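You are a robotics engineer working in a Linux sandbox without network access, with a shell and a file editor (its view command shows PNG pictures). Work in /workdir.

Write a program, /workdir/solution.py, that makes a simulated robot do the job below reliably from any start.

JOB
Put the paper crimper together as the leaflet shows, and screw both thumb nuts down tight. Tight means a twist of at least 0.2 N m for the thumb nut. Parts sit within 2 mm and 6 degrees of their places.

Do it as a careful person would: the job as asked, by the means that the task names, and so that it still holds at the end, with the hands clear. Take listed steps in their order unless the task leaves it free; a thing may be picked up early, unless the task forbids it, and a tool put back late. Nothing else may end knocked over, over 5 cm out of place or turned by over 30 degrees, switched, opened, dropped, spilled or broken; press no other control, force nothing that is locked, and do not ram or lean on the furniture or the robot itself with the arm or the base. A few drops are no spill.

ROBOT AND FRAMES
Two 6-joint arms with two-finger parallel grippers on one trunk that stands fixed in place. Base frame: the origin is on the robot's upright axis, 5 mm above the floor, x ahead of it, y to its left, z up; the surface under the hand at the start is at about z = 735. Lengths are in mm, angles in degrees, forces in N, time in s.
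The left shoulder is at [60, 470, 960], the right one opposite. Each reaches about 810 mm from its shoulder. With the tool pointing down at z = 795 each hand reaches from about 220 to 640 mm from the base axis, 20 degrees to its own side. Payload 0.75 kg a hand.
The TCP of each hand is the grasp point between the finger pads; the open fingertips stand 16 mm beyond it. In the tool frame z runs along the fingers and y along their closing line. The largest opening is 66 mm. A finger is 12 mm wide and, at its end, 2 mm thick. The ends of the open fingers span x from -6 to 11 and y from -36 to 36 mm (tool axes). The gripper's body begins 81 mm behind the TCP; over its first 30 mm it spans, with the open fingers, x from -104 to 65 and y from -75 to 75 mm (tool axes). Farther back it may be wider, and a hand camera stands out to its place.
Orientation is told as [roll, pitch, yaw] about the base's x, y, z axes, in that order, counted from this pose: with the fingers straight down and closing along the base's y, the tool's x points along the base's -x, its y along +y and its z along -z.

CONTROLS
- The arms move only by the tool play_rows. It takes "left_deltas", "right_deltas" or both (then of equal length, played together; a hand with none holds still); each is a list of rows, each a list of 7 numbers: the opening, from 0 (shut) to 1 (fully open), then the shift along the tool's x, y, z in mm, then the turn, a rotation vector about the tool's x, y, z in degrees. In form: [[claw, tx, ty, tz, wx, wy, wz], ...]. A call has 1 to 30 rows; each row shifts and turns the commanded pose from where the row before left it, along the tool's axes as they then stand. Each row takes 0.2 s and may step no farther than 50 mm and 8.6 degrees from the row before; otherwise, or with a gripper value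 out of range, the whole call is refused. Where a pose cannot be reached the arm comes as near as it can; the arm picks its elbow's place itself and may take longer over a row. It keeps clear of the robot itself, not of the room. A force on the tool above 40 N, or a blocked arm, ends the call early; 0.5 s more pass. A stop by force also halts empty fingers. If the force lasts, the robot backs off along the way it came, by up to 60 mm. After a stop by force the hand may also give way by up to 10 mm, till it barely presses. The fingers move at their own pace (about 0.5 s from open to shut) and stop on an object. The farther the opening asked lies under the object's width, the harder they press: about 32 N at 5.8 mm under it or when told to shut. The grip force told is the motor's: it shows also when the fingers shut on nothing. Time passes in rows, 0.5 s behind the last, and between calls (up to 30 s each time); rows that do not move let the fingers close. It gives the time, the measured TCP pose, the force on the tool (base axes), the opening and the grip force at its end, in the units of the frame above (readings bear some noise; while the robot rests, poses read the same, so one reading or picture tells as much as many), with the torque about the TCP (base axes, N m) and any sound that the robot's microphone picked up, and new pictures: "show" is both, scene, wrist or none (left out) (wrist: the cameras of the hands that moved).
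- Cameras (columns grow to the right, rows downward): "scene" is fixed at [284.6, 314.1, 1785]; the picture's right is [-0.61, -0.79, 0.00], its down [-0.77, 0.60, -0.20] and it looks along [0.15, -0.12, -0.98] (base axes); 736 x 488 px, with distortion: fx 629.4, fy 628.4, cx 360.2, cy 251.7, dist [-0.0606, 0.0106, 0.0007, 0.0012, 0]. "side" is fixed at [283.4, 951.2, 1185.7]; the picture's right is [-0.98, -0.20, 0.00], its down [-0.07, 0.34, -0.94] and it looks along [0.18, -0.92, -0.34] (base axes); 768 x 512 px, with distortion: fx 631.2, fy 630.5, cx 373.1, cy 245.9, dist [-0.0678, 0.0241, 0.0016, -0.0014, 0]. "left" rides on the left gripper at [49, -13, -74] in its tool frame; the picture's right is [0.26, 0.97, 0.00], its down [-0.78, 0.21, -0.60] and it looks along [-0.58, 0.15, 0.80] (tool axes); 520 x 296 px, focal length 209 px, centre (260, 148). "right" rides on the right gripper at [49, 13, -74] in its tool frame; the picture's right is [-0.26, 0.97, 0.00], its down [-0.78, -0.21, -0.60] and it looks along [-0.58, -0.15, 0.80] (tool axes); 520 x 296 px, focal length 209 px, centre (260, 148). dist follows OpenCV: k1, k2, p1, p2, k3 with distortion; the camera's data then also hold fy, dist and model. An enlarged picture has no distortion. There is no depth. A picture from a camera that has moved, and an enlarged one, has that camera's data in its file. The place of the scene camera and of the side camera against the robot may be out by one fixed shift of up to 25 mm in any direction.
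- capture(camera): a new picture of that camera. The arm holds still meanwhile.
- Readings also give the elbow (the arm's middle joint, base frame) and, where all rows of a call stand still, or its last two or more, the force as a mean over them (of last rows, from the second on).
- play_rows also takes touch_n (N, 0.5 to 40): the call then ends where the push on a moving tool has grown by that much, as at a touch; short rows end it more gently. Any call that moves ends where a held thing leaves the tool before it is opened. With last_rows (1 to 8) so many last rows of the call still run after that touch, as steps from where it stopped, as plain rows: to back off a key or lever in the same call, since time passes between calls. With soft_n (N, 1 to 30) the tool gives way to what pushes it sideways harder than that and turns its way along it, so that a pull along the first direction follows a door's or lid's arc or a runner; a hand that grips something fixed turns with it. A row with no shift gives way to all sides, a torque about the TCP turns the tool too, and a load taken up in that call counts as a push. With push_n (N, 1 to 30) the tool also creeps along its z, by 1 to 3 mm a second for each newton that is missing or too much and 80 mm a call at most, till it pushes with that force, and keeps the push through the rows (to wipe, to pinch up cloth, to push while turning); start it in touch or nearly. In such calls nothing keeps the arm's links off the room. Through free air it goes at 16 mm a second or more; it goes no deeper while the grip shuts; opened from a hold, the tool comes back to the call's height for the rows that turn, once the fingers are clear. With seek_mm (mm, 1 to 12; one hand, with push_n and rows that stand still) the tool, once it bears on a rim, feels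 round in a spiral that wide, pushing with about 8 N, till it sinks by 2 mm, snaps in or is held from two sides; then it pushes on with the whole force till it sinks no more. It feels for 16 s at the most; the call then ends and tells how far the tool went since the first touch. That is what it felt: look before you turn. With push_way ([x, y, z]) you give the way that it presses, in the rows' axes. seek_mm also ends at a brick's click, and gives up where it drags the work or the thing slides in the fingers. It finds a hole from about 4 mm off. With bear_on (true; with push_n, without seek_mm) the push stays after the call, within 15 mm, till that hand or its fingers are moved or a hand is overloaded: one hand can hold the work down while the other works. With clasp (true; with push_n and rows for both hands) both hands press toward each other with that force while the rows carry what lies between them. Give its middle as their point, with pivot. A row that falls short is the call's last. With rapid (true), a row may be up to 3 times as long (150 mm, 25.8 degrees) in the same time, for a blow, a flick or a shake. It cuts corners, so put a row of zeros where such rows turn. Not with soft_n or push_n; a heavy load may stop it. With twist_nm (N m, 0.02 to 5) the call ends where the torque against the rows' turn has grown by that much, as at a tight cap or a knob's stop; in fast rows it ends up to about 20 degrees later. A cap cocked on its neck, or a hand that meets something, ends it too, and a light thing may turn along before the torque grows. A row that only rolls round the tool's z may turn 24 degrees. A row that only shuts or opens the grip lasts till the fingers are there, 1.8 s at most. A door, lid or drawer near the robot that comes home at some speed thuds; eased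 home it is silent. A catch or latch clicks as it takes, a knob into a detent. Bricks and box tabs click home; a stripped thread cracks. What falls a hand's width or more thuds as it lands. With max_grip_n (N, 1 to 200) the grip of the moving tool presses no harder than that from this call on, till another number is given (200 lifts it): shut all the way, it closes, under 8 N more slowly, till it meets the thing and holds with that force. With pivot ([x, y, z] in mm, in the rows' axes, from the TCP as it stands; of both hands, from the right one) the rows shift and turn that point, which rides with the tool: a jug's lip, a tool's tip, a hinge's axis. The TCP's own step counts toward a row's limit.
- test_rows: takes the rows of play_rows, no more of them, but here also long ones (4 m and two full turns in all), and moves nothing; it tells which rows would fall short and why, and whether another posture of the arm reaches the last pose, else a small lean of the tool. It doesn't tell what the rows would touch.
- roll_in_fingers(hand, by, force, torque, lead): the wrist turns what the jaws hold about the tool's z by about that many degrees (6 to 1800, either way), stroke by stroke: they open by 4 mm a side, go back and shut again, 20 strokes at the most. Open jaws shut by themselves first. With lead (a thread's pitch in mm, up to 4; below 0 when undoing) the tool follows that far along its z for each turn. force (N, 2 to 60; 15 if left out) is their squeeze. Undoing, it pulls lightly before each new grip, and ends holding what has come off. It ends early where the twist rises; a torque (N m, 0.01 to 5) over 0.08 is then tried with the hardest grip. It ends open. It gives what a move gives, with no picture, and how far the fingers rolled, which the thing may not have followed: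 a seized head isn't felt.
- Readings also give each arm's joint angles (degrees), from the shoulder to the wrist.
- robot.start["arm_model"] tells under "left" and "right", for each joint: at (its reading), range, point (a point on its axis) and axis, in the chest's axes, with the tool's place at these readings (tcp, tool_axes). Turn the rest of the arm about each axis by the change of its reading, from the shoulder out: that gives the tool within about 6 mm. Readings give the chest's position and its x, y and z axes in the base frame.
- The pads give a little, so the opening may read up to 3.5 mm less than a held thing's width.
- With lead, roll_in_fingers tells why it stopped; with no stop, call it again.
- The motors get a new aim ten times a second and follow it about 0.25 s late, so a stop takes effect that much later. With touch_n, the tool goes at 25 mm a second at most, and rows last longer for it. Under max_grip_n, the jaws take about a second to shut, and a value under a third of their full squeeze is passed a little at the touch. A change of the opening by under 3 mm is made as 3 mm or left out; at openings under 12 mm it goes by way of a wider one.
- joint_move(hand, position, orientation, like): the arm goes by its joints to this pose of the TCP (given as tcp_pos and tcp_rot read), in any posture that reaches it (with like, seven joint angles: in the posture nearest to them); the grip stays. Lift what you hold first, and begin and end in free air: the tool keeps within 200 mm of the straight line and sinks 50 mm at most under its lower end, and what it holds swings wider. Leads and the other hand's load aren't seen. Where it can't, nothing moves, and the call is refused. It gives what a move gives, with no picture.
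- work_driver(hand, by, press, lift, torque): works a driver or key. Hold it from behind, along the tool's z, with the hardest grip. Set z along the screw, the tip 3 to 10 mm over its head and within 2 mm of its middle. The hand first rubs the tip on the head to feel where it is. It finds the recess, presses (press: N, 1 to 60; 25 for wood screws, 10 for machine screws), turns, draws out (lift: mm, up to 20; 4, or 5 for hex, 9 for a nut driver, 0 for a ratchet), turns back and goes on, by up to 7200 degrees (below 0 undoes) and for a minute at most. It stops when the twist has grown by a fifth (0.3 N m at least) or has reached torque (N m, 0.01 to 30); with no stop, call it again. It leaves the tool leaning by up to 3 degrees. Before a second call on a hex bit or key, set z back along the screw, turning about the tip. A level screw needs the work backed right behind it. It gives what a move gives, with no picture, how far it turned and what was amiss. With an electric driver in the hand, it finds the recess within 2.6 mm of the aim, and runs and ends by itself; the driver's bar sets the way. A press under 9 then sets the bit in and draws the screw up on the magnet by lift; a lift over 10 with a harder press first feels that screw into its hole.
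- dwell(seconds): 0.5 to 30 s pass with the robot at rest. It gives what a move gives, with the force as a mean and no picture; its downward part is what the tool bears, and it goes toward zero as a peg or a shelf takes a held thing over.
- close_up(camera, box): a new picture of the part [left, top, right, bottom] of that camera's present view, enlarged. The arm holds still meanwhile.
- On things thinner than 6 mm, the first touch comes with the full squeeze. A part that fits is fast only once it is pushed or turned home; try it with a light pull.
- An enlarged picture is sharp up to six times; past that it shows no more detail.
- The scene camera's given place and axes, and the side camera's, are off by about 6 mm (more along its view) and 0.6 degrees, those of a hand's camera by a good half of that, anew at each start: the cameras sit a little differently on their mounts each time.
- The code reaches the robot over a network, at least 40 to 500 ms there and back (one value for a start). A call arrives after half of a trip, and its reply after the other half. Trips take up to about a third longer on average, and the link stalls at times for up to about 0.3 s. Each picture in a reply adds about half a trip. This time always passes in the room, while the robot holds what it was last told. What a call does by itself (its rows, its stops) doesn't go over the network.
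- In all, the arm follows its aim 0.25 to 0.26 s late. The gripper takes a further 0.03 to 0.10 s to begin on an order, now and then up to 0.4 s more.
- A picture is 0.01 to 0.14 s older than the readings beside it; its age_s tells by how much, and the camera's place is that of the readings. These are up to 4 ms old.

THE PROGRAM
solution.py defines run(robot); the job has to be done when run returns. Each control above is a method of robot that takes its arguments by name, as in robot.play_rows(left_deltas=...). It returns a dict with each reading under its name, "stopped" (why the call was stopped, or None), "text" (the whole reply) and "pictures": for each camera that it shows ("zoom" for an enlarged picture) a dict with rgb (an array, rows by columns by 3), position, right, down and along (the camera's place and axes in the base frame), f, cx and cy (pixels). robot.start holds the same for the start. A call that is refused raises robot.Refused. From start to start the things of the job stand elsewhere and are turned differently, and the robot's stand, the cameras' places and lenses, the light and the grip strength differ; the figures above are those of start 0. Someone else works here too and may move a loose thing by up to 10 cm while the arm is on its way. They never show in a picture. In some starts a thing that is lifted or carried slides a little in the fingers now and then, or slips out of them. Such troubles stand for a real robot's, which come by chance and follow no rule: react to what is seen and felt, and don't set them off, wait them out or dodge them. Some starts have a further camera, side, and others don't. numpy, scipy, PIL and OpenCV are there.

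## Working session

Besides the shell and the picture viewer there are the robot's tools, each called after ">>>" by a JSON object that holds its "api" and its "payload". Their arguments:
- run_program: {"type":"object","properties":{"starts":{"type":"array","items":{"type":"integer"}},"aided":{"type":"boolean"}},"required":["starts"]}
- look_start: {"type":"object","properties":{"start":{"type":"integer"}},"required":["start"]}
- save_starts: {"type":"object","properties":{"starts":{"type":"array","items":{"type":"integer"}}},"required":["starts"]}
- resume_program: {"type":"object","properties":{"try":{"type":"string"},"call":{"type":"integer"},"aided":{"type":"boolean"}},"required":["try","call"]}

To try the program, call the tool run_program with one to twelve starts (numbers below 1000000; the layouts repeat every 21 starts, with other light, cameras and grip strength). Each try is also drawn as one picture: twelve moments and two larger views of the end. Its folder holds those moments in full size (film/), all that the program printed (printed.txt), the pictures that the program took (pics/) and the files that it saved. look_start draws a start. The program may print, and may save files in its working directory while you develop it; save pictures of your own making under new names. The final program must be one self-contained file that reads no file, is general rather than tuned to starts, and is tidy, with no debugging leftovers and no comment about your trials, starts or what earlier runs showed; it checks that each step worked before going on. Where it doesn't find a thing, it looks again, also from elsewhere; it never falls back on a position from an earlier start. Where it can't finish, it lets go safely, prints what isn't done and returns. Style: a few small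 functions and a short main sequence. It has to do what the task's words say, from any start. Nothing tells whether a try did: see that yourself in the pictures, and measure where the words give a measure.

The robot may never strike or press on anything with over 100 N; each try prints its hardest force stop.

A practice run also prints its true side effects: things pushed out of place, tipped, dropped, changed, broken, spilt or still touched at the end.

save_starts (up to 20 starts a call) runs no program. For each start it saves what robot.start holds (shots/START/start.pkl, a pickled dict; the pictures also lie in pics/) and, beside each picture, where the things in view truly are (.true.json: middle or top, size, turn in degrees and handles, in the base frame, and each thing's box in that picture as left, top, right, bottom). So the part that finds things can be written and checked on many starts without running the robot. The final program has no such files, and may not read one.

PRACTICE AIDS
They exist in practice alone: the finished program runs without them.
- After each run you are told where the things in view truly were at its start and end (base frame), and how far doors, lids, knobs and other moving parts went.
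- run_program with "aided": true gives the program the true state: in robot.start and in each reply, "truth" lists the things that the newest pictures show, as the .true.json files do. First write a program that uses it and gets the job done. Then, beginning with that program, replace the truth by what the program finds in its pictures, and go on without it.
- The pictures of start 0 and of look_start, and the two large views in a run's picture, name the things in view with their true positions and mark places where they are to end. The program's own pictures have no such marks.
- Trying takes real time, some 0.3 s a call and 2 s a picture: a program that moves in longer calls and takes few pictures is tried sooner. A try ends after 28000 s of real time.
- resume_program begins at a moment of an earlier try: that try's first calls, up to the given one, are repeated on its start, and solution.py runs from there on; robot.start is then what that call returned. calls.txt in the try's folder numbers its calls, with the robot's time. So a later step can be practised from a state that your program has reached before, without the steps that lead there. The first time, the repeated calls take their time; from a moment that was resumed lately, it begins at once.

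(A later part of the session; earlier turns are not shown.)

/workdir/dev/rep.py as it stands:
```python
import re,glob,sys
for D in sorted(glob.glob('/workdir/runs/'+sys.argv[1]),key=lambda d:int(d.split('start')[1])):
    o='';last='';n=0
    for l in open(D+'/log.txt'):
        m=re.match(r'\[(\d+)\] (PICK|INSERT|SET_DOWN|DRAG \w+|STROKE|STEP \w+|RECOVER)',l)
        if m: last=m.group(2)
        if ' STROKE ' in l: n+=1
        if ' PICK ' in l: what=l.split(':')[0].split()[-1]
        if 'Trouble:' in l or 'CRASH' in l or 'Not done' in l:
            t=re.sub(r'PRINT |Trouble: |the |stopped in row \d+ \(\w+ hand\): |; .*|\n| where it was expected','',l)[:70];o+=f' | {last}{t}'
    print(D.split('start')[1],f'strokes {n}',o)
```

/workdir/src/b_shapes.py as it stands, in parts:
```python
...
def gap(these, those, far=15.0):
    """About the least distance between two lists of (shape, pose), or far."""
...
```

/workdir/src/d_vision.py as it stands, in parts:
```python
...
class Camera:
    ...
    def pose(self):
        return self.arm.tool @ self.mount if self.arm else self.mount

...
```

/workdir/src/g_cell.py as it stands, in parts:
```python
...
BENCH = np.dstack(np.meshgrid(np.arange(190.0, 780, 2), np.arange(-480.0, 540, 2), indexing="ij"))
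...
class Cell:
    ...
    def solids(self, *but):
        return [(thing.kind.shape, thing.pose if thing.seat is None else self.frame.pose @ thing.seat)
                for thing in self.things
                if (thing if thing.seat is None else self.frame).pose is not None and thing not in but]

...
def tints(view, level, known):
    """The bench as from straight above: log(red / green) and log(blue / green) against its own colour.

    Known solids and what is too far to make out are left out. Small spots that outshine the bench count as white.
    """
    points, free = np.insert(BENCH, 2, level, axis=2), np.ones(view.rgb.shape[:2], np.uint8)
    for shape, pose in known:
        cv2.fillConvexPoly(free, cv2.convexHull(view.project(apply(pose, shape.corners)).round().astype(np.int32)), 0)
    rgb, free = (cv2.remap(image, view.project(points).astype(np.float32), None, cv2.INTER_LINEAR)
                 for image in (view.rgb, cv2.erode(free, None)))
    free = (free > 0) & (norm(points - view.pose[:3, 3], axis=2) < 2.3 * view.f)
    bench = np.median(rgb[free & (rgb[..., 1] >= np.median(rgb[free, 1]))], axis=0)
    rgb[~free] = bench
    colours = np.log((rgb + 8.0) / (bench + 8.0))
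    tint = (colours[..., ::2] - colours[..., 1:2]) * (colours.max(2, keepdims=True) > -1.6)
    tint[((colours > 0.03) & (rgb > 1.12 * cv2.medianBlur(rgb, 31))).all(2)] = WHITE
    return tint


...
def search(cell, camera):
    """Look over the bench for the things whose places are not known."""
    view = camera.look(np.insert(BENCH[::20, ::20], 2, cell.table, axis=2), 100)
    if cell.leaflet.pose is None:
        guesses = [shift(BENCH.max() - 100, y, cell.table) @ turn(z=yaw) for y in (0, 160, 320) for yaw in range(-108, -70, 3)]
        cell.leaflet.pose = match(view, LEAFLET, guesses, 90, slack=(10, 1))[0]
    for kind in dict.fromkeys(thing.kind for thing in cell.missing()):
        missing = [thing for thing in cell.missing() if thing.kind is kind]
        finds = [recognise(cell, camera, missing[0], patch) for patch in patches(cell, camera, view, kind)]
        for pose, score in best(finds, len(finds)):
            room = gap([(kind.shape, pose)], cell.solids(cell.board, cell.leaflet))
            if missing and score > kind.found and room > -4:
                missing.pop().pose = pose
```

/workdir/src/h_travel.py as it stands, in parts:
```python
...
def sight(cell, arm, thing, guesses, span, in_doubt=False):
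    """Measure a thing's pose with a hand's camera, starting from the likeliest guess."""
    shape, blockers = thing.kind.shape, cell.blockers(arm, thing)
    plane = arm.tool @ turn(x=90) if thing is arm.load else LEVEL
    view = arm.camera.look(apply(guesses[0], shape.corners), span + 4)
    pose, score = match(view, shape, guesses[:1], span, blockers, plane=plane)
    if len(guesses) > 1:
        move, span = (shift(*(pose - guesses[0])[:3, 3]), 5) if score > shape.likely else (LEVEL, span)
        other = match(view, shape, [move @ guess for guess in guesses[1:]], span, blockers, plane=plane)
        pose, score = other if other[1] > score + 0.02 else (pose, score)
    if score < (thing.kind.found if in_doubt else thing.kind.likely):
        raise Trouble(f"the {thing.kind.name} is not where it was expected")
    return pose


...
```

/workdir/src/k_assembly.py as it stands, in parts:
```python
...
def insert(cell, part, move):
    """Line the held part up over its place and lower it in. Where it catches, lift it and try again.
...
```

View /workdir/v/a.png

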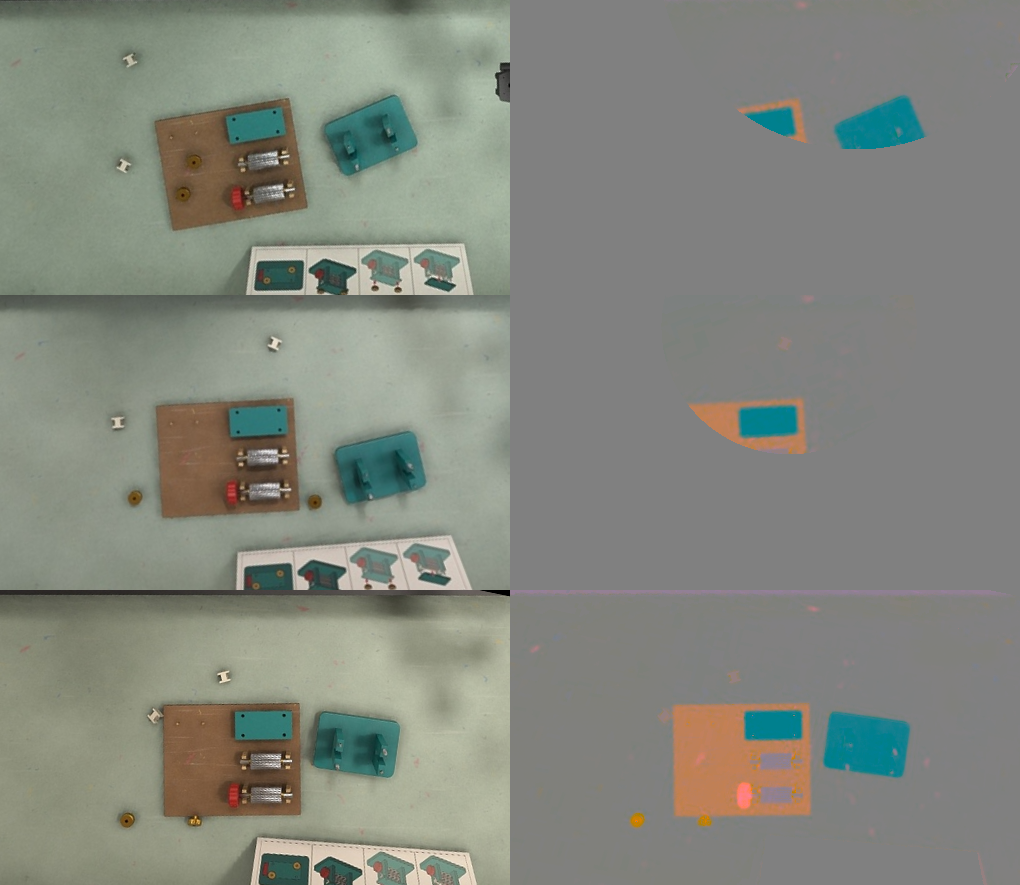

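```bash
cd /workdir; cat dev/ed.py; python - <<'E'
import sys;sys.path.insert(0,'dev')
s=open('src/g_cell.py').read()
s=s.replace("(norm(points - view.pose[:3, 3], axis=2) < 2.3 * view.f)","(norm(BENCH - view.pose[:2, 3], axis=2) < 1.25 * (view.pose[2, 3] - level))")
s=s.replace("Known solids and what is too far to make out are left out.","Known solids and what is seen too aslant are left out.")
s=s.replace("""            room = gap([(kind.shape, pose)], cell.solids(cell.board, cell.leaflet))
            if missing and score > kind.found and room > -4:
""","""            others = cell.solids(cell.board, cell.leaflet)
            taken = gap([(kind.shape, pose)], others) < -4 or any(norm((pose - at)[:3, 3]) < 12 for _, at in others)
            if missing and score > kind.found and not taken:
""")
open('src/g_cell.py','w').write(s)
E
cat src/i_plan.py src/e_arm.py; python build.py
```

```text
import re
def sub(f,a,b):
    p='/workdir/'+f;s=open(p).read();assert s.count(a)==1,(f,s.count(a),a[:60]);open(p,'w').write(s.replace(a,b))
def put(f,code):
    """replace the def/class blocks of the same names (top level or methods)"""
    p='/workdir/'+f;s=open(p).read();code=code.strip('\n');ind=re.match(' *',code).group()
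    for blk in re.split(r'\n+(?=%s(?:def|class) )'%ind,code):
        name=re.match(r' *(def|class) (\w+)',blk).group(2)
        m=re.search(r'^%s(def|class) %s\b.*\n(?:(?:%s .*)?\n)*'%(ind,name,ind),s+'\n',re.M)
        if m: old=m.group().rstrip('\n');s=s.replace(old,blk.rstrip('\n'));last=blk.rstrip('\n')
        else: s=s.replace(last,last+('\n\n' if ind else '\n\n\n')+blk.rstrip('\n')) if 'last' in dir() else s.rstrip('\n')+('\n\n' if ind else '\n\n\n')+blk.rstrip('\n')+'\n';last=blk.rstrip('\n')
    open(p,'w').write(s)
def drop(f,name,ind=''):
    p='/workdir/'+f;s=open(p).read();m=re.search(r'^%s(def|class) %s\b.*\n(?:(?:%s .*)?\n)*'%(ind,name,ind),s,re.M);open(p,'w').write(s.replace(m.group(),''))
# ---------------------------------------------------------------- choosing a grip

STANDOFF, SPARE = 40.0, 11.0
MOST_LEAN = 56.0
LEANING = np.array([DOWN @ turn(y=lean) for lean in range(-50, 51, 5)])


@dataclass
class Move:
    cost: float
    arm: Arm = None
    grip: Grip = None
    target: np.ndarray = None   # where the thing goes: on the table or, if final, in the frame
    final: bool = False


def effort(cell, arm, tool):
    """The cost of an awkward posture; infinite out of reach."""
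    lean, ready = angle(-tool[:3, 2], UP), tool @ shift(z=-STANDOFF)
    if lean > MOST_LEAN or not arm.reaches(tool, ready, above(cell, arm, ready), above(cell, arm, tool), tool):
        return np.inf
    q = arm.joints_for(tool)
    return (lean / 20) ** 2 + (q[5] / 120) ** 2 + max(25 - q[4], 0) / 5 + (max(75 - q[2], 0) / 16) ** 2


def crowding(room, wanted=6.0):
    """The cost of a tight spot; infinite where there is no room."""
    return max(wanted - room, 0) ** 2 / 2 if room > 1.0 else np.inf


def tightness(cell, pose, grip, *but):
    """The cost of what is in the hand's way as it takes or leaves a thing."""
    tool, room = pose @ inv(grip.hold), np.inf
    ready = tool @ shift(z=-STANDOFF)
    for on_way in (tool, between(tool, ready, 0.4), ready, shift(z=25) @ tool, shift(z=60) @ tool):
        if room > 1:
            room = min(room, clearance(cell, hand(on_way, grip.width + SPARE), *but))
    return crowding(room)


def fouling(shape, grip):
    """The cost of a grip in which the thing itself is in the open hand's way."""
    return crowding(gap(hand(LEVEL, grip.width + SPARE + 4), [(shape, grip.hold)]))


def cheapest(moves, extra_cost, count=1):
    """The cheapest moves once an extra cost, slow to work out, is added."""
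    kept = []
    for move in sorted(moves, key=lambda move: move.cost):
        if move.cost == np.inf or len(kept) == count and move.cost >= kept[-1].cost - 0.5:
            break
        move.cost += extra_cost(move)
        kept = sorted(kept + [move] * int(move.cost < np.inf), key=lambda move: move.cost)[:count]
    return kept


def pickups(cell, part, pose, arms, grips, count):
    moves = [Move(grip.cost + effort(cell, arm, pose @ inv(grip.hold)), arm, grip)
             for arm, grip in product(arms, grips)]
    return cheapest(moves, lambda move: max(fouling(part.kind.shape, move.grip),
                                            tightness(cell, pose, move.grip, part)), count)


def direct_moves(cell, part, pose, seat):
    """The best way, if there is one, for the left hand to take a part straight to its place."""
    def tool(move, height):
        return cell.frame.pose @ shift(z=height) @ move.target @ inv(move.grip.hold)

    picks = pickups(cell, part, pose, [cell.left], [grip for grip in part.kind.grips if grip.final], 12)
    moves = [Move(pick.cost, pick.arm, pick.grip, seat @ twin, True) for twin, pick in product(part.kind.twins, picks)]
    for move in moves:
        move.cost += effort(cell, move.arm, tool(move, 0))
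    return cheapest(moves, lambda move: crowding(clearance(cell, hand(tool(move, 7), move.grip.width + 6), part), 4))


def free_spots(cell, part, arm):
    """Roomy spots on the table within easy reach of an arm and of the left one."""
    scored = []
    for x, y in product(range(270, 420, 25), range(-130, 340, 30)):
        pose = standing(part.kind.shape, shift(x, y) @ turn(z=-90), cell.table)
        room = gap([(part.kind.shape, pose)], cell.solids(part) + [(PEDESTAL, shift(x=45))], 45)
        scored.append((pose[:3, 3], room - sum(each.beyond(pose[:3, 3], 520) ** 2 / 120 for each in (arm, cell.left))))
    return [spot for spot, _ in best(scored, 5)]


def overhang(part, attitude, grip):
    """How far the hand reaches under a held part, with a little to spare."""
    return max(lowest(part.kind.shape, attitude) + 1.5 - min(lowest(*solid) for solid in hand(attitude @ inv(grip.hold), 0)), 0)


def attitudes(part, grip, ups):
    """How a held part can meet the table with one of some directions in it about up, each with its cost."""
    parts = LEANING @ grip.hold
    off = np.degrees(np.arccos(np.clip((parts[:, 2, :3] @ np.transpose(ups)).max(1), -1, 1)))
    return [(parts[k], off[k] / 2 + 16 * (1 + LEANING[k, 2, 2]))
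            for k in np.flatnonzero(off < (11 if part.kind.small else 2))
            if overhang(part, parts[k], grip) < (1.5 if part.kind.small else 4)]


def put_downs(cell, part, arm, grip, choices):
    """The best places on the table for a held part, in one of some attitudes; one for each way it may face."""
    def extra_cost(move):
        room = gap([(part.kind.shape, move.target)], cell.solids(part))
        return crowding(room - 6, 9) + tightness(cell, move.target, grip, part)

    spots, moves = free_spots(cell, part, arm), []
    choices = [(attitude, cell.table + overhang(part, attitude, grip), cost) for attitude, cost in choices]
    for yaw in range(0, 360, 30):
        targets = [(standing(part.kind.shape, placed(turn(z=yaw) @ attitude, spot), level), cost)
                   for (attitude, level, cost), spot in product(choices, spots)]
        moves += cheapest([Move(cost + effort(cell, arm, target @ inv(grip.hold)) / 2, arm, grip, target)
                           for target, cost in targets], extra_cost)
    return sorted(moves, key=lambda move: move.cost)


def staged_moves(cell, part, pose, grips, ups):
    """Ways to lay a part within the left hand's reach with one of some directions in it up, the best first."""
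    choices = {}
    for grip in grips:
        if ways := attitudes(part, grip, ups):
            choices[replace(grip, cost=grip.cost + min(cost for _, cost in ways))] = ways
    for pick in pickups(cell, part, pose, cell.arms, choices, 4):
        for move in put_downs(cell, part, pick.arm, pick.grip, choices[pick.grip]):
            yield replace(move, cost=move.cost + pick.cost)


def plan(cell, part, seat):
    """The next move for a part: into its place, else upright onto the table, else onto its side, else just elsewhere."""
    kind, upright = part.kind, [twin[2, :3] for twin in part.kind.twins]

    def direct(pose):
        return direct_moves(cell, part, pose, seat)

    def righting(pose):
        return staged_moves(cell, part, pose, kind.grips, upright)

    def tipping(pose):
        return staged_moves(cell, part, pose, kind.grips, kind.sides)

    def shifting(pose):
        return staged_moves(cell, part, pose, rough_grips(kind.shape, pose), [pose[2, :3]])

    for move in direct(part.pose):
        return move
    pairs = [(righting, direct), (tipping, righting), (shifting, lambda pose: chain(righting(pose), tipping(pose)))]
    for first, second in pairs if kind.small else pairs[:1]:
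        ways = ((move, -move.cost - after.cost) for move in first(part.pose) for after in islice(second(move.target), 1))
        for move, _ in best(islice(ways, 2 if first is righting else 8)):
            return move
    raise Trouble(f"no hand can take the {kind.name}")


def way_to_let_go(cell, arm):
    """The move that lays what a hand holds most flatly on the table, however it is held."""
    parts = [placed(part, np.zeros(3)) for part in LEANING @ arm.hold]
    choices = [(part, -3 * lowest(arm.load.kind.shape, part)) for part in parts]
    for move in put_downs(cell, arm.load, arm, Grip(arm.hold, arm.opening + 4, 0, False), choices):
        return move
    raise Trouble(f"there is no room to put the {arm.load.kind.name} down")


def slides(cell, thing, way):
    """The best move, if there is one, that slides the frame or the board by a shift."""
    ends, load = (thing.pose, way @ thing.pose), cell.carried_by(thing)

    def extra_cost(move):
        return max(fouling(thing.kind.shape, move.grip), tightness(cell, ends[0], move.grip, thing),
                   tightness(cell, ends[1], move.grip, thing, *load))

    moves = [Move(grip.cost + sum(effort(cell, arm, pose @ inv(grip.hold)) for pose in ends) / 2, arm, grip, ends[1])
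             for arm, grip in product(cell.arms, thing.kind.grips)]
    return cheapest(moves, extra_cost)


def frame_awkwardness(cell, pose):
    """The cost of a frame that is far from the left arm or in the way to a part, and of pulling it along the pads."""
    across, along = abs((inv(cell.frame.pose) @ pose)[:2, 3])
    cost = cell.left.beyond(apply(pose, (*STUDS[0], 0)), 535) / 5 + max(along - across / 2, 0) / 8
    for part in set(cell.lying()) - set(cell.carried_by(cell.frame)):
        place = part.pose[:2, 3]
        cost += (25 - gap([(FRAME, pose)], [(part.kind.shape, part.pose)], 25)) / 2
        if part.kind.small:
            cost += max(140 - norm(place + 70 * unit(cell.left.shoulder[:2] - place) - pose[:2, 3]), 0) / 5
    return cost


def board_awkwardness(cell, pose):
    """The cost of a board whose load is hard to reach. The plate is held best if it need not change hands."""
    cost = 0
    for part in cell.carried_by(cell.board):
        if not part.kind.small:
            arms, reach = ([cell.left], 655) if part.kind is A_PLATE else (cell.arms, 672)
            place = (pose @ inv(cell.board.pose) @ part.pose)[:3, 3]
            cost += min(arm.beyond(place, reach) for arm in arms) ** 2 / 70
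    return cost


def handiest_way(cell, thing, awkwardness):
    """The shift by which the frame or the board is best slid; None if it is best left alone."""
    shape, start = thing.kind.shape, thing.pose
    around = [solid for solid in cell.solids() if gap([(shape, start)], [solid]) > 3] + [(PEDESTAL, LEVEL)]

    def hindrance(move):
        if not slides(cell, thing, move.target):
            return np.inf
        path = [(shape, between(LEVEL, move.target, share) @ start) for share in np.linspace(0.2, 1, 6)]
        room = gap(path, around, 40)
        return max(gap([(shape, start)], around, 40) - room, 0) / 6 + 8 * (room < 2)

    moves = [Move(awkwardness(cell, start))]
    for length, bearing in product(range(30, 250, 15), range(90, 271, 15)):
        way = shift(*length * turn(z=bearing)[:3, 0])
        moves.append(Move(4 + length / 50 + awkwardness(cell, way @ start), target=way))
    return cheapest(moves, lambda move: 0 if move.target is None else hindrance(move))[0].target
# ---------------------------------------------------------------- the arms

UPPER_ARM, FOREARM, HAND = np.array([59.6, 0.0, 300.0]), 300.0, 199.7
JOINT_RANGE = np.array([(-170, 170), (-60, 68), (32, 165), (-120, 120), (11, 120), (-165, 165)])


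class Arm:
    """One arm. Its poses are true ones: the measured errors of its joints are taken out of the readings."""

    def __init__(self, robot, name):
        model = robot.start["arm_model"][name]
        self.robot, self.name, self.side = robot, name, model["axis"][0][2]
        self.shoulder = np.add(robot.start["chest position"], model["point"][1])
        self.errors, self.trim, self.claw = np.zeros(8), np.zeros(6), 1.0
        self.note(robot.start)
        self.command = self.joints
        self.camera = Camera(robot, name, self)
        self.load, self.hold = None, None

    def note(self, reply):
        pose = shift(*reply[self.name + "_tcp_pos"])
        pose[:3, :3] = Rotation.from_euler("xyz", reply[self.name + "_tcp_rot"], degrees=True).as_matrix()
        self.joints = self.solve(pose @ DOWN)
        self.opening = reply[self.name + "_width"]
        self.twist = reply[self.name + "_wrist_torque"] @ pose[:3, 2]
        return reply

    def chain(self, q):
        return (shift(*self.shoulder) @ turn(z=q[0]) @ turn(y=q[1]) @ shift(*UPPER_ARM) @ turn(y=q[2])
                @ shift(z=FOREARM) @ turn(z=q[3]) @ turn(y=q[4]) @ turn(z=q[5]) @ shift(z=HAND))

    def wrist(self, pose):
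        """Where the wrist is, from the shoulder."""
        return pose[:3, 3] - HAND * pose[:3, 2] - self.shoulder

    def beyond(self, point, radius):
        """How far a point lies outside a circle round the shoulder, seen from above."""
        return max(norm((point - self.shoulder)[:2]) - radius, 0)

    def solve(self, pose):
        wrist = self.wrist(pose)
        upper, reach, crook = norm(UPPER_ARM), norm(wrist), angle(UPPER_ARM, UP)
        bend, lift = np.degrees(np.arccos(np.clip(
            [(reach ** 2 - upper ** 2 - FOREARM ** 2) / (2 * upper * FOREARM),
             (reach ** 2 + upper ** 2 - FOREARM ** 2) / (2 * upper * reach)], -1, 1)))
        q = [heading(wrist), angle(wrist, UP) - lift - crook, bend + crook]
        rest = (turn(z=q[0]) @ turn(y=q[1] + q[2]))[:3, :3].T @ pose[:3, :3]
        return np.array(q + [heading(rest[:, 2]), angle(rest[:, 2], UP), heading(rest[2] * (-1, 1, 0))])

    def pose_at(self, q):
        return self.chain(q + self.errors[:6]) @ turn(*self.errors[6:])

    def joints_for(self, pose):
        return self.solve(pose @ turn(*-self.errors[6:])) - self.errors[:6]

    @property
    def tool(self):
        return self.pose_at(self.joints)

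    def reaches(self, *poses):
        """Whether the arm gets from pose to pose within its joints' ranges."""
        last = None
        for pose in poses:
            if norm(self.wrist(pose)) > norm(UPPER_ARM) + FOREARM:
                return False
            q = self.joints_for(pose)
            if (q != np.clip(q, *JOINT_RANGE.T)).any() or last is not None and abs(q - last).max() > 70:
                return False
            last = q
        return True

    def lag(self, q, sense):
        """How far weight and friction leave the joints from their command as they turn one way, or stand."""
        out = norm(self.wrist(self.chain(q))[:2])
        sag = np.array([0.02, 0.0038 * out - 0.4, 0.45, 0.03, 0.05, 0.0])
        return sag + self.trim - sense * np.array([0.13, 0.0013 * out + 0.5, 0.5, 0.16, 0.25, 0.15])

    def call(self, control, command, **arguments):
        """Work a control that is to leave the joints with a command. A stop leaves them where they are."""
        try:
            reply = self.note(control(**arguments))
        except self.robot.Refused as refusal:
            raise Trouble(f"the {self.name} arm cannot make a move: {refusal}") from refusal
        if reply["stopped"] or "out of reach" in reply["text"]:
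            self.command = self.joints
            raise Trouble(f"the {self.name} arm stopped: {reply['stopped'] or 'out of reach'}")
        self.command = command

    def play(self, commands):
        """Step the command through joint angles."""
        for first in range(0, len(commands), 30):
            batch = commands[first:first + 30]
            poses = [self.chain(q) for q in [self.command] + batch]
            rows = [[self.claw, *to_step(inv(a) @ b).round(6).tolist()] for a, b in zip(poses, poses[1:])]
            self.call(self.robot.play_rows, batch[-1], **{self.name + "_deltas": rows})

    def line(self, *goals, pace=14.0):
        """Move straight from pose to pose, by about pace mm a row."""
        poses = []
        for start, goal in zip((self.tool, *goals), goals):
            step = to_step(inv(start) @ goal)
            shares = np.linspace(0, np.pi / 2, int(max(norm(step[:3]) / pace, norm(step[3:]) / 4)) + 4)[1:]
            poses += [between(start, goal, share) for share in np.sin(shares)]
        self.follow(poses)

    def follow(self, poses):
        """Go through poses, one a row, each joint led by its lag."""
        path = [self.joints] + [self.joints_for(pose) for pose in poses]
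        senses = np.clip(np.diff(path, axis=0) / 0.02, -1, 1)
        commands = [q - self.lag(q, sense) for q, sense in zip(path, [0.7 * senses[0], *senses])]
        self.play(commands + commands[-1:])

    def come_again(self, goal):
        """Small steps stick in the joints, so back off and come down afresh, learning from the miss."""
        self.line(shift(z=6) @ goal, goal)
        self.trim = np.clip(self.trim + 0.4 * (self.joints - self.joints_for(goal)), -1, 1)

    def jump(self, goal):
        """Go through free air by the joints; this also sets the command afresh."""
        q = self.joints_for(goal)
        pose, self.trim = self.chain(q) @ DOWN, np.zeros(6)
        self.call(self.robot.joint_move, q, hand=self.name, position=pose[:3, 3].tolist(),
                  orientation=Rotation.from_matrix(pose[:3, :3]).as_euler("xyz", degrees=True).tolist(),
                  like=np.insert(q * (self.side, 1, 1, self.side, 1, self.side), 2, 0).tolist())

    def grip(self, opening):
        """Move the fingers, with the arm pressing on nothing."""
        self.claw = float(np.clip(opening / FULL_OPENING, 0, 1))
        self.play([self.joints - self.lag(self.joints, 0)] * 5)
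```

>>> {"api": "run_program", "payload": {"starts": [110,107], "aided": true}}

```text
start 110: the program ran to its end; ended at 128 s after 105 calls; force stops 0; side effects: none; picture: runs/030_start110/film.png
truly, at the start (base frame, mm): crimper frame middle [455.0, 252.0, 804.0], turned -67.0 degrees; drive roller middle [562.0, 43.0, 777.0], turned 97.0 degrees; upper roller middle [496.0, 43.0, 777.0], turned -78.0 degrees; bearing block middle [509.0, -235.0, 753.0], turned 153.0 degrees; bearing block middle [302.0, -220.0, 753.0], turned -154.0 degrees; top plate middle [430.0, 28.0, 769.0], turned -81.0 degrees; thumb nut middle [565.0, -117.0, 761.0], turned 110.0 degrees; thumb nut middle [502.0, -95.0, 761.0], turned -179.0 degrees; crimper parts board middle [512.0, -25.0, 765.0], turned -81.0 degrees
truly, at the end (base frame, mm): crimper frame middle [455.0, 252.0, 804.0], turned -67.0 degrees; drive roller middle [562.0, 43.0, 777.0], turned 97.0 degrees; upper roller middle [496.0, 43.0, 777.0], turned -78.0 degrees; bearing block middle [509.0, -235.0, 753.0], turned 153.0 degrees; bearing block middle [302.0, -220.0, 753.0], turned -154.0 degrees; top plate middle [430.0, 28.0, 769.0], turned -81.0 degrees; thumb nut middle [565.0, -117.0, 761.0], turned 110.0 degrees; thumb nut middle [502.0, -95.0, 761.0], turned -179.0 degrees; crimper parts board middle [512.0, -25.0, 765.0], turned -81.0 degrees; crimper leaflet middle [770.0, 225.0, 878.0], turned -90.0 degrees
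CRASH AttributeError("'Shape' object has

start 107: the program ran to its end; ended at 144 s after 105 calls; force stops 0; side effects: none; picture: runs/030_start107/film.png
truly, at the start (base frame, mm): crimper frame middle [543.0, 294.0, 792.0], turned -116.0 degrees; drive roller middle [583.0, 78.0, 765.0], turned 90.0 degrees; upper roller middle [517.0, 84.0, 765.0], turned -88.0 degrees; bearing block middle [470.0, -113.0, 750.0], turned 106.0 degrees; bearing block middle [468.0, 158.0, 743.0], turned -16.0 degrees; top plate middle [450.0, 75.0, 757.0], turned -86.0 degrees; thumb nut middle [480.0, -185.0, 741.0], turned -153.0 degrees; thumb nut middle [303.0, -15.0, 741.0], turned 113.0 degrees; crimper parts board middle [527.0, 15.0, 753.0], turned -86.0 degrees; crimper leaflet middle [790.0, 223.0, 866.0], turned -93.0 degrees
truly, at the end (base frame, mm): crimper frame middle [543.0, 294.0, 792.0], turned -116.0 degrees; drive roller middle [583.0, 78.0, 765.0], turned 90.0 degrees; upper roller middle [517.0, 84.0, 765.0], turned -88.0 degrees; bearing block middle [470.0, -113.0, 750.0], turned 106.0 degrees; bearing block middle [468.0, 158.0, 743.0], turned -16.0 degrees; top plate middle [450.0, 75.0, 757.0], turned -86.0 degrees; thumb nut middle [480.0, -185.0, 741.0], turned -153.0 degrees; thumb nut middle [303.0, -15.0, 741.0], turned 113.0 degrees; crimper parts board middle [527.0, 15.0, 753.0], turned -86.0 degrees; crimper leaflet middle [790.0, 223.0, 866.0], turned -93.0 degrees
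CRASH AttributeError("'Shape' object has
```

```bash
cd /workdir; sed -i 's/score > shape.likely/score > thing.kind.likely/' src/h_travel.py; python build.py final; python -m pyflakes solution.py 2>&1 | head; cat src/a_geometry.py src/b_shapes.py src/c_models.py; python build.py
```

```text
python3.13: No module named pyflakes
"""Assemble the paper crimper: two rollers, two bearing blocks, the top plate and two thumb nuts.

Every part is located by fitting the edges of its model to enlarged pictures. The hand camera sees
the held part and its place together, so the arm's own errors drop out of the alignment.
Poses are 4 x 4 matrices in mm; angles are in degrees.
"""
from contextlib import suppress
from dataclasses import dataclass, replace
from itertools import chain, islice, product

import cv2
import numpy as np
from numpy.linalg import inv, norm
from scipy.optimize import least_squares
from scipy.spatial import ConvexHull
from scipy.spatial.transform import Rotation


# ---------------------------------------------------------------- poses

LEVEL, DOWN = np.eye(4), np.diag([-1.0, 1.0, -1.0, 1.0])
UP = np.array([0.0, 0.0, 1.0])


def shift(x=0.0, y=0.0, z=0.0):
    pose = np.eye(4)
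    pose[:3, 3] = x, y, z
    return pose


def turn(x=0.0, y=0.0, z=0.0):
    pose = np.eye(4)
    pose[:3, :3] = cv2.Rodrigues(np.radians([x, y, z]))[0]
    return pose


def from_step(step):
    return shift(*step[:3]) @ turn(*step[3:])


def to_step(pose):
    return np.r_[pose[:3, 3], Rotation.from_matrix(pose[:3, :3]).as_rotvec(degrees=True)]


def apply(pose, points):
    return np.asarray(points, float) @ pose[:3, :3].T + pose[:3, 3]


def unit(vectors):
    return vectors / np.maximum(norm(vectors, axis=-1, keepdims=True), 1e-9)


def angle(a, b):
    return np.degrees(np.arccos(np.clip(unit(a) @ unit(b), -1, 1)))


def heading(vector):
    return np.degrees(np.arctan2(vector[1], vector[0]))


def swing(a, b):
    """The shortest turn that takes direction a to direction b."""
    return turn(*unit(np.cross(a, b) + 1e-9) * angle(a, b))


def placed(pose, position):
    return shift(*position - pose[:3, 3]) @ pose


def levelled(pose):
    return shift(*pose[:3, 3]) @ turn(z=heading(pose[:, 0]))


def between(start, end, share):
    return start @ from_step(share * to_step(inv(start) @ end))


class Trouble(Exception):
    """A step did not work."""
# ---------------------------------------------------------------- shapes

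def box(xs, ys, zs):
    return np.array(list(product(xs, ys, zs)), float)


def ring(radius, z, x=0.0, y=0.0, sides=32):
    around = np.arange(sides) * 2 * np.pi / sides
    return np.c_[x + radius * np.cos(around), y + radius * np.sin(around), np.full(sides, z)]


def lathe(profile, x=0.0, y=0.0):
    """A round body about z, from (radius, z) pairs."""
    return np.vstack([ring(radius, z, x, y) for radius, z in profile])


def spindle(profile):
    """A round body about x, from (radius, x) pairs."""
    return lathe(profile)[:, [2, 0, 1]]


class Shape:
    """A union of convex bodies, with sample points on its edges (up to a top) and on the rims of its holes."""

    def __init__(self, bodies, spacing, rims=(), top=np.inf, rough=0.12, shiny=False):
        self.rough, self.shiny = rough, shiny
        hulls = [ConvexHull(body) for body in bodies]
        self.bodies = [hull.points[hull.vertices] for hull in hulls]
        self.planes = [np.unique(hull.equations.round(5), axis=0) for hull in hulls]
        self.corners = np.vstack(self.bodies)
        edges = [edge for hull in hulls for edge in self.hull_edges(hull)]
        edges += [(a, b, face, face) for rim, face in rims for a, b in zip(rim, np.roll(rim, 1, 0))]
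        samples, carry = [], spacing / 2
        for a, b, one, other in edges:
            length = norm(b - a)
            samples += [(a + (b - a) * s / length, (b - a) / length, one, other)
                        for s in np.arange(carry, length, spacing)]
            carry = (carry - length) % spacing
        points, tangents, one, other = np.array(samples, float).transpose(1, 0, 2)
        bend = (one * other).sum(1)
        beside = [self.depth(points + 0.2 * unit(a - b) + 0.02 * b) > 0 for a, b in ((one, other), (other, one))]
        flush = [self.depth(points + 0.2 * a - 0.02 * b) > 0 for a, b in ((one, other), (other, one))]
        covered = self.depth(points + 0.1 * (one + other)) > 0
        real = ~(beside[0] & beside[1]) & (covered | ~(flush[0] | flush[1])) & (points[:, 2] < top)
        self.points, self.tangents = points[real], tangents[real]
        self.faces = np.stack([one, other])[:, real]
        self.sharp = ((bend < 0.8) | (bend > 0.99999))[real]
        probes = np.vstack([self.corners, points])
        self.probes = probes[np.unique((probes / (6 * spacing)).round(), axis=0, return_index=True)[1]]
        self.bounds = self.corners.min(0), self.corners.max(0)

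    @staticmethod
    def hull_edges(hull):
        for face, (corners, neighbours) in enumerate(zip(hull.simplices, hull.neighbors)):
            for k, other in enumerate(neighbours):
                normals = hull.equations[[face, other], :3]
                if face < other and normals[0] @ normals[1] < 0.9999:
                    yield *hull.points[np.delete(corners, k)], *normals

    def depth(self, points):
        """How deep points lie inside; outside, about minus their distance."""
        return np.max([-(points @ p[:, :3].T + p[:, 3]).max(-1) for p in self.planes], axis=0)

    def hides(self, points, eye):
        """Whether the shape stands between each of the points and the eye."""
        hidden = np.zeros(len(points), bool)
        for planes in self.planes:
            near, far = points @ planes[:, :3].T + planes[:, 3], planes[:, :3] @ eye + planes[:, 3]
            cut = near / (near - far + 1e-12)
            enter = np.where(near > far, cut, 0).max(1, initial=0)
            hidden |= enter < np.where(near < far, cut, 1).min(1, initial=1)
        return hidden

    def edges_seen(self, eye):
        """Points and tangents of the edges that show from the eye."""
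        front = ((eye - self.points) * self.faces).sum(-1) > 0
        index = np.flatnonzero((front[0] != front[1]) | (front[0] & self.sharp))
        outward = (self.faces[:, index] * np.where(front[:, index], 1, -0.5)[..., None]).sum(0)
        index = index[~self.hides(self.points[index] + 0.1 * outward, eye)]
        return self.points[index], self.tangents[index]


def gap(these, those, far=15.0):
    """About the least distance between two lists of (shape, pose), or far."""
    least = far
    for pair in product(these, those):
        for (shape, pose), (other, other_pose) in (pair, pair[::-1]):
            probes = apply(inv(pose) @ other_pose, other.probes)
            near = ((probes > shape.bounds[0] - least) & (probes < shape.bounds[1] + least)).all(1)
            if near.any():
                least = min(least, -shape.depth(probes[near]).max())
    return least


def lowest(shape, pose):
    return apply(pose, shape.corners)[:, 2].min()


def standing(shape, pose, level):
    return shift(z=level - lowest(shape, pose)) @ pose
# ---------------------------------------------------------------- the parts and the gripper

POST_TOP = 98.0
STUDS = [(40.0, 19.0), (-40.0, -19.0)]
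THREAD = 6.0
TIP = np.array([3.15, 0.0, 16.0])
FULL_OPENING = 66.0


def frame_shape():
    bodies = [np.vstack([lathe([(12, 0.7), (12, 16.6), (10.8, 17.9)], x, y)
                         for x, y in product((-67.8, 67.8), (-42.8, 42.8))])]
    for x, y in STUDS:
        xs = (x - 6, x + 6)
        bodies += [np.vstack([box(xs, (5.33 * s, 28 * s), (17.9, 94)), box(xs, (7.3 * s, 28 * s), [POST_TOP])])
                   for s in (-1, 1)]
        bodies += [box(xs, (-5.33, 5.33), (17.9, 42)),
                   lathe([(3, POST_TOP), (3, 116.8), (1.8, 118)], x, y),
                   lathe([(2.85, POST_TOP), (2.85, 102.8), (2, 104)], x, -y)]
    return Shape(bodies, 1.0)


def roller_shape(knob):
    bodies = [spindle([(13.9, -29.3), (14.8, -28.4), (14.8, 28.4), (13.9, 29.3)])]
    for s in (-1, 1):
        bodies += [spindle([(6.4, 29.3 * s), (6.4, 32.3 * s), (5.35, 33.3 * s)]),
                   spindle([(5, 33.3 * s), (5, 54 if knob and s > 0 else 50 * s)])]
    return Shape(bodies + knob * [spindle([(19.3, 54), (20.8, 55.5), (20.8, 69.5), (19.3, 71)])], 1.0,
                 rough=0.5, shiny=True)


def block_shape():
    web = np.vstack([box((-6.4, 6.4), (-5, 5), (-6.7, 8)), box((-6.4, 6.4), (-4, 4), [-8])])
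    flanges = [np.vstack([box((6.4 * s, 9.83 * s), (-11, 11), (-2.5, 8)), box((7.55 * s, 9.83 * s), (-11, 11), [-4.9])])
               for s in (-1, 1)]
    return Shape([web] + flanges, 0.5)


def plate_shape(z=0.0, under=()):
    rims = [(ring(3.35, z + 4 * s, x, y), UP * s) for x, y, s in product((-40, 40), (-19, 19), (-1, 1))]
    return Shape([box((-55, 55), (-27, 27), (z - 4, z + 4)), *under], 0.8, rims)


def nut_shape():
    bodies = [lathe([(12.03, 8), (13.1, 7), (13.1, -1), (12.03, -2)]), lathe([(7, -2), (7, -8)])]
    return Shape(bodies, 0.5, [(ring(3.25, 8), UP), (ring(3.25, -8), -UP)], rough=0.25)


def board_shape(cradle_top):
    bodies = [box((-135, 135), (-110, 110), (0, 8))]
    bodies += [box((x - 3, x + 3), (-90, -54), (4, 20)) for x in (-90, -40)]
    bodies += [lathe([(3, 4), (3, 16)], x, -72) for x in (55, 105)]
    for x, y in product((-110, -30), (59, -6)):
        bodies += [box((x - 4, x + 4), (y + low, y + high), (4, top))
                   for low, high, top in ((-15, -9, cradle_top), (-9, 9, 27), (9, 15, cradle_top))]
    return Shape(bodies, 1.0, top=8.1)


def finger_shape(side):
    waist = box((-16.8, 15.6), (4.2, 22.1), [-25])
    wedge = np.vstack([box((-1.8, 8.1), (0, 2.07), [16]), waist])
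    knuckle = np.vstack([waist, box((-25, 25), (6, 28), [-40]), box((-25, 29), (7, 28), [-50]),
                         box((-20, 22), (9, 28), [-65])])
    return Shape([wedge * (1, side, 1), knuckle * (1, side, 1)], 0.5)


FRAME, BLOCK, PLATE, NUT = frame_shape(), block_shape(), plate_shape(), nut_shape()
DRIVE_ROLLER, UPPER_ROLLER = roller_shape(knob=True), roller_shape(knob=False)
CLOSED_FRAME = plate_shape(POST_TOP + 4, FRAME.bodies)
BOARD, BOARD_AS_SUPPORT = board_shape(cradle_top=39), board_shape(cradle_top=27)
LEAFLET = Shape([np.vstack([box((-210, 210), (0, 193), [0]), box((-210, 210), [193], [265])])], 3.0)
PEDESTAL = Shape([box((-100, 195), (-700, 700), (600, 840))], 8.0)
FINGERS = {side: finger_shape(side) for side in (-1, 1)}
HAND_BODY = Shape([box((-32, 32), (-77, 77), (-115, -62)), box((-36, 36), (-46, 46), (-235, -115)),
                   box((-112, -32), (-30, 30), (-140, -75)), box((32, 70), (-30, 30), (-100, -64))], 1.5)


def fingers(tool, opening):
    return [(shape, tool @ shift(y=side * opening / 2)) for side, shape in FINGERS.items()]
```

>>> {"api": "run_program", "payload": {"starts": [110,107], "aided": true}}

```text
start 110: the program ran to its end; ended at 1508 s after 869 calls; force stops 0; side effects: none; picture: runs/031_start110/film.png
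truly, at the start (base frame, mm): crimper frame middle [455.0, 252.0, 804.0], turned -67.0 degrees; drive roller middle [562.0, 43.0, 777.0], turned 97.0 degrees; upper roller middle [496.0, 43.0, 777.0], turned -78.0 degrees; bearing block middle [509.0, -235.0, 753.0], turned 153.0 degrees; bearing block middle [302.0, -220.0, 753.0], turned -154.0 degrees; top plate middle [430.0, 28.0, 769.0], turned -81.0 degrees; thumb nut middle [565.0, -117.0, 761.0], turned 110.0 degrees; thumb nut middle [502.0, -95.0, 761.0], turned -179.0 degrees; crimper parts board middle [512.0, -25.0, 765.0], turned -81.0 degrees
truly, at the end (base frame, mm): crimper frame middle [455.0, 252.0, 804.0], turned -67.0 degrees; drive roller middle [459.0, 243.0, 792.0], turned -157.0 degrees; upper roller middle [455.0, 252.0, 822.0], turned 23.0 degrees; bearing block middle [471.0, 216.0, 835.0], turned -67.0 degrees; bearing block middle [440.0, 289.0, 835.0], turned -67.0 degrees; top plate middle [455.0, 253.0, 847.0], turned -67.0 degrees; thumb nut middle [422.0, 282.0, 859.0], turned -165.0 degrees; thumb nut middle [488.0, 223.0, 859.0], turned -125.0 degrees
A thumb nut is down, with 0.36 N m at th
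A thumb nut is down, with 0.42 N m at th
The crimper is assembled and both thumb

start 107: the program ran to its end; ended at 1521 s after 823 calls; force stops 0; side effects: none; picture: runs/031_start107/film.png
truly, at the start (base frame, mm): crimper frame middle [543.0, 294.0, 792.0], turned -116.0 degrees; drive roller middle [583.0, 78.0, 765.0], turned 90.0 degrees; upper roller middle [517.0, 84.0, 765.0], turned -88.0 degrees; bearing block middle [470.0, -113.0, 750.0], turned 106.0 degrees; bearing block middle [468.0, 158.0, 743.0], turned -16.0 degrees; top plate middle [450.0, 75.0, 757.0], turned -86.0 degrees; thumb nut middle [480.0, -185.0, 741.0], turned -153.0 degrees; thumb nut middle [303.0, -15.0, 741.0], turned 113.0 degrees; crimper parts board middle [527.0, 15.0, 753.0], turned -86.0 degrees; crimper leaflet middle [790.0, 223.0, 866.0], turned -93.0 degrees
truly, at the end (base frame, mm): crimper frame middle [539.0, 295.0, 792.0], turned -117.0 degrees; drive roller middle [535.0, 286.0, 780.0], turned 153.0 degrees; upper roller middle [539.0, 295.0, 810.0], turned -27.0 degrees; bearing block middle [557.0, 330.0, 823.0], turned 63.0 degrees; bearing block middle [522.0, 259.0, 823.0], turned 63.0 degrees; top plate middle [540.0, 294.0, 835.0], turned 63.0 degrees; thumb nut middle [540.0, 339.0, 847.0], turned -72.0 degrees; thumb nut middle [538.0, 250.0, 847.0], turned 130.0 degrees
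A thumb nut is down, with 0.38 N m at th
A thumb nut is down, with 0.38 N m at th
The crimper is assembled and both thumb
```

```bash
cd /workdir; python dev/rep.py '031*'
```

```text
107 strokes 16 
110 strokes 16  | STEP fit_part[214] bearing block is not
```

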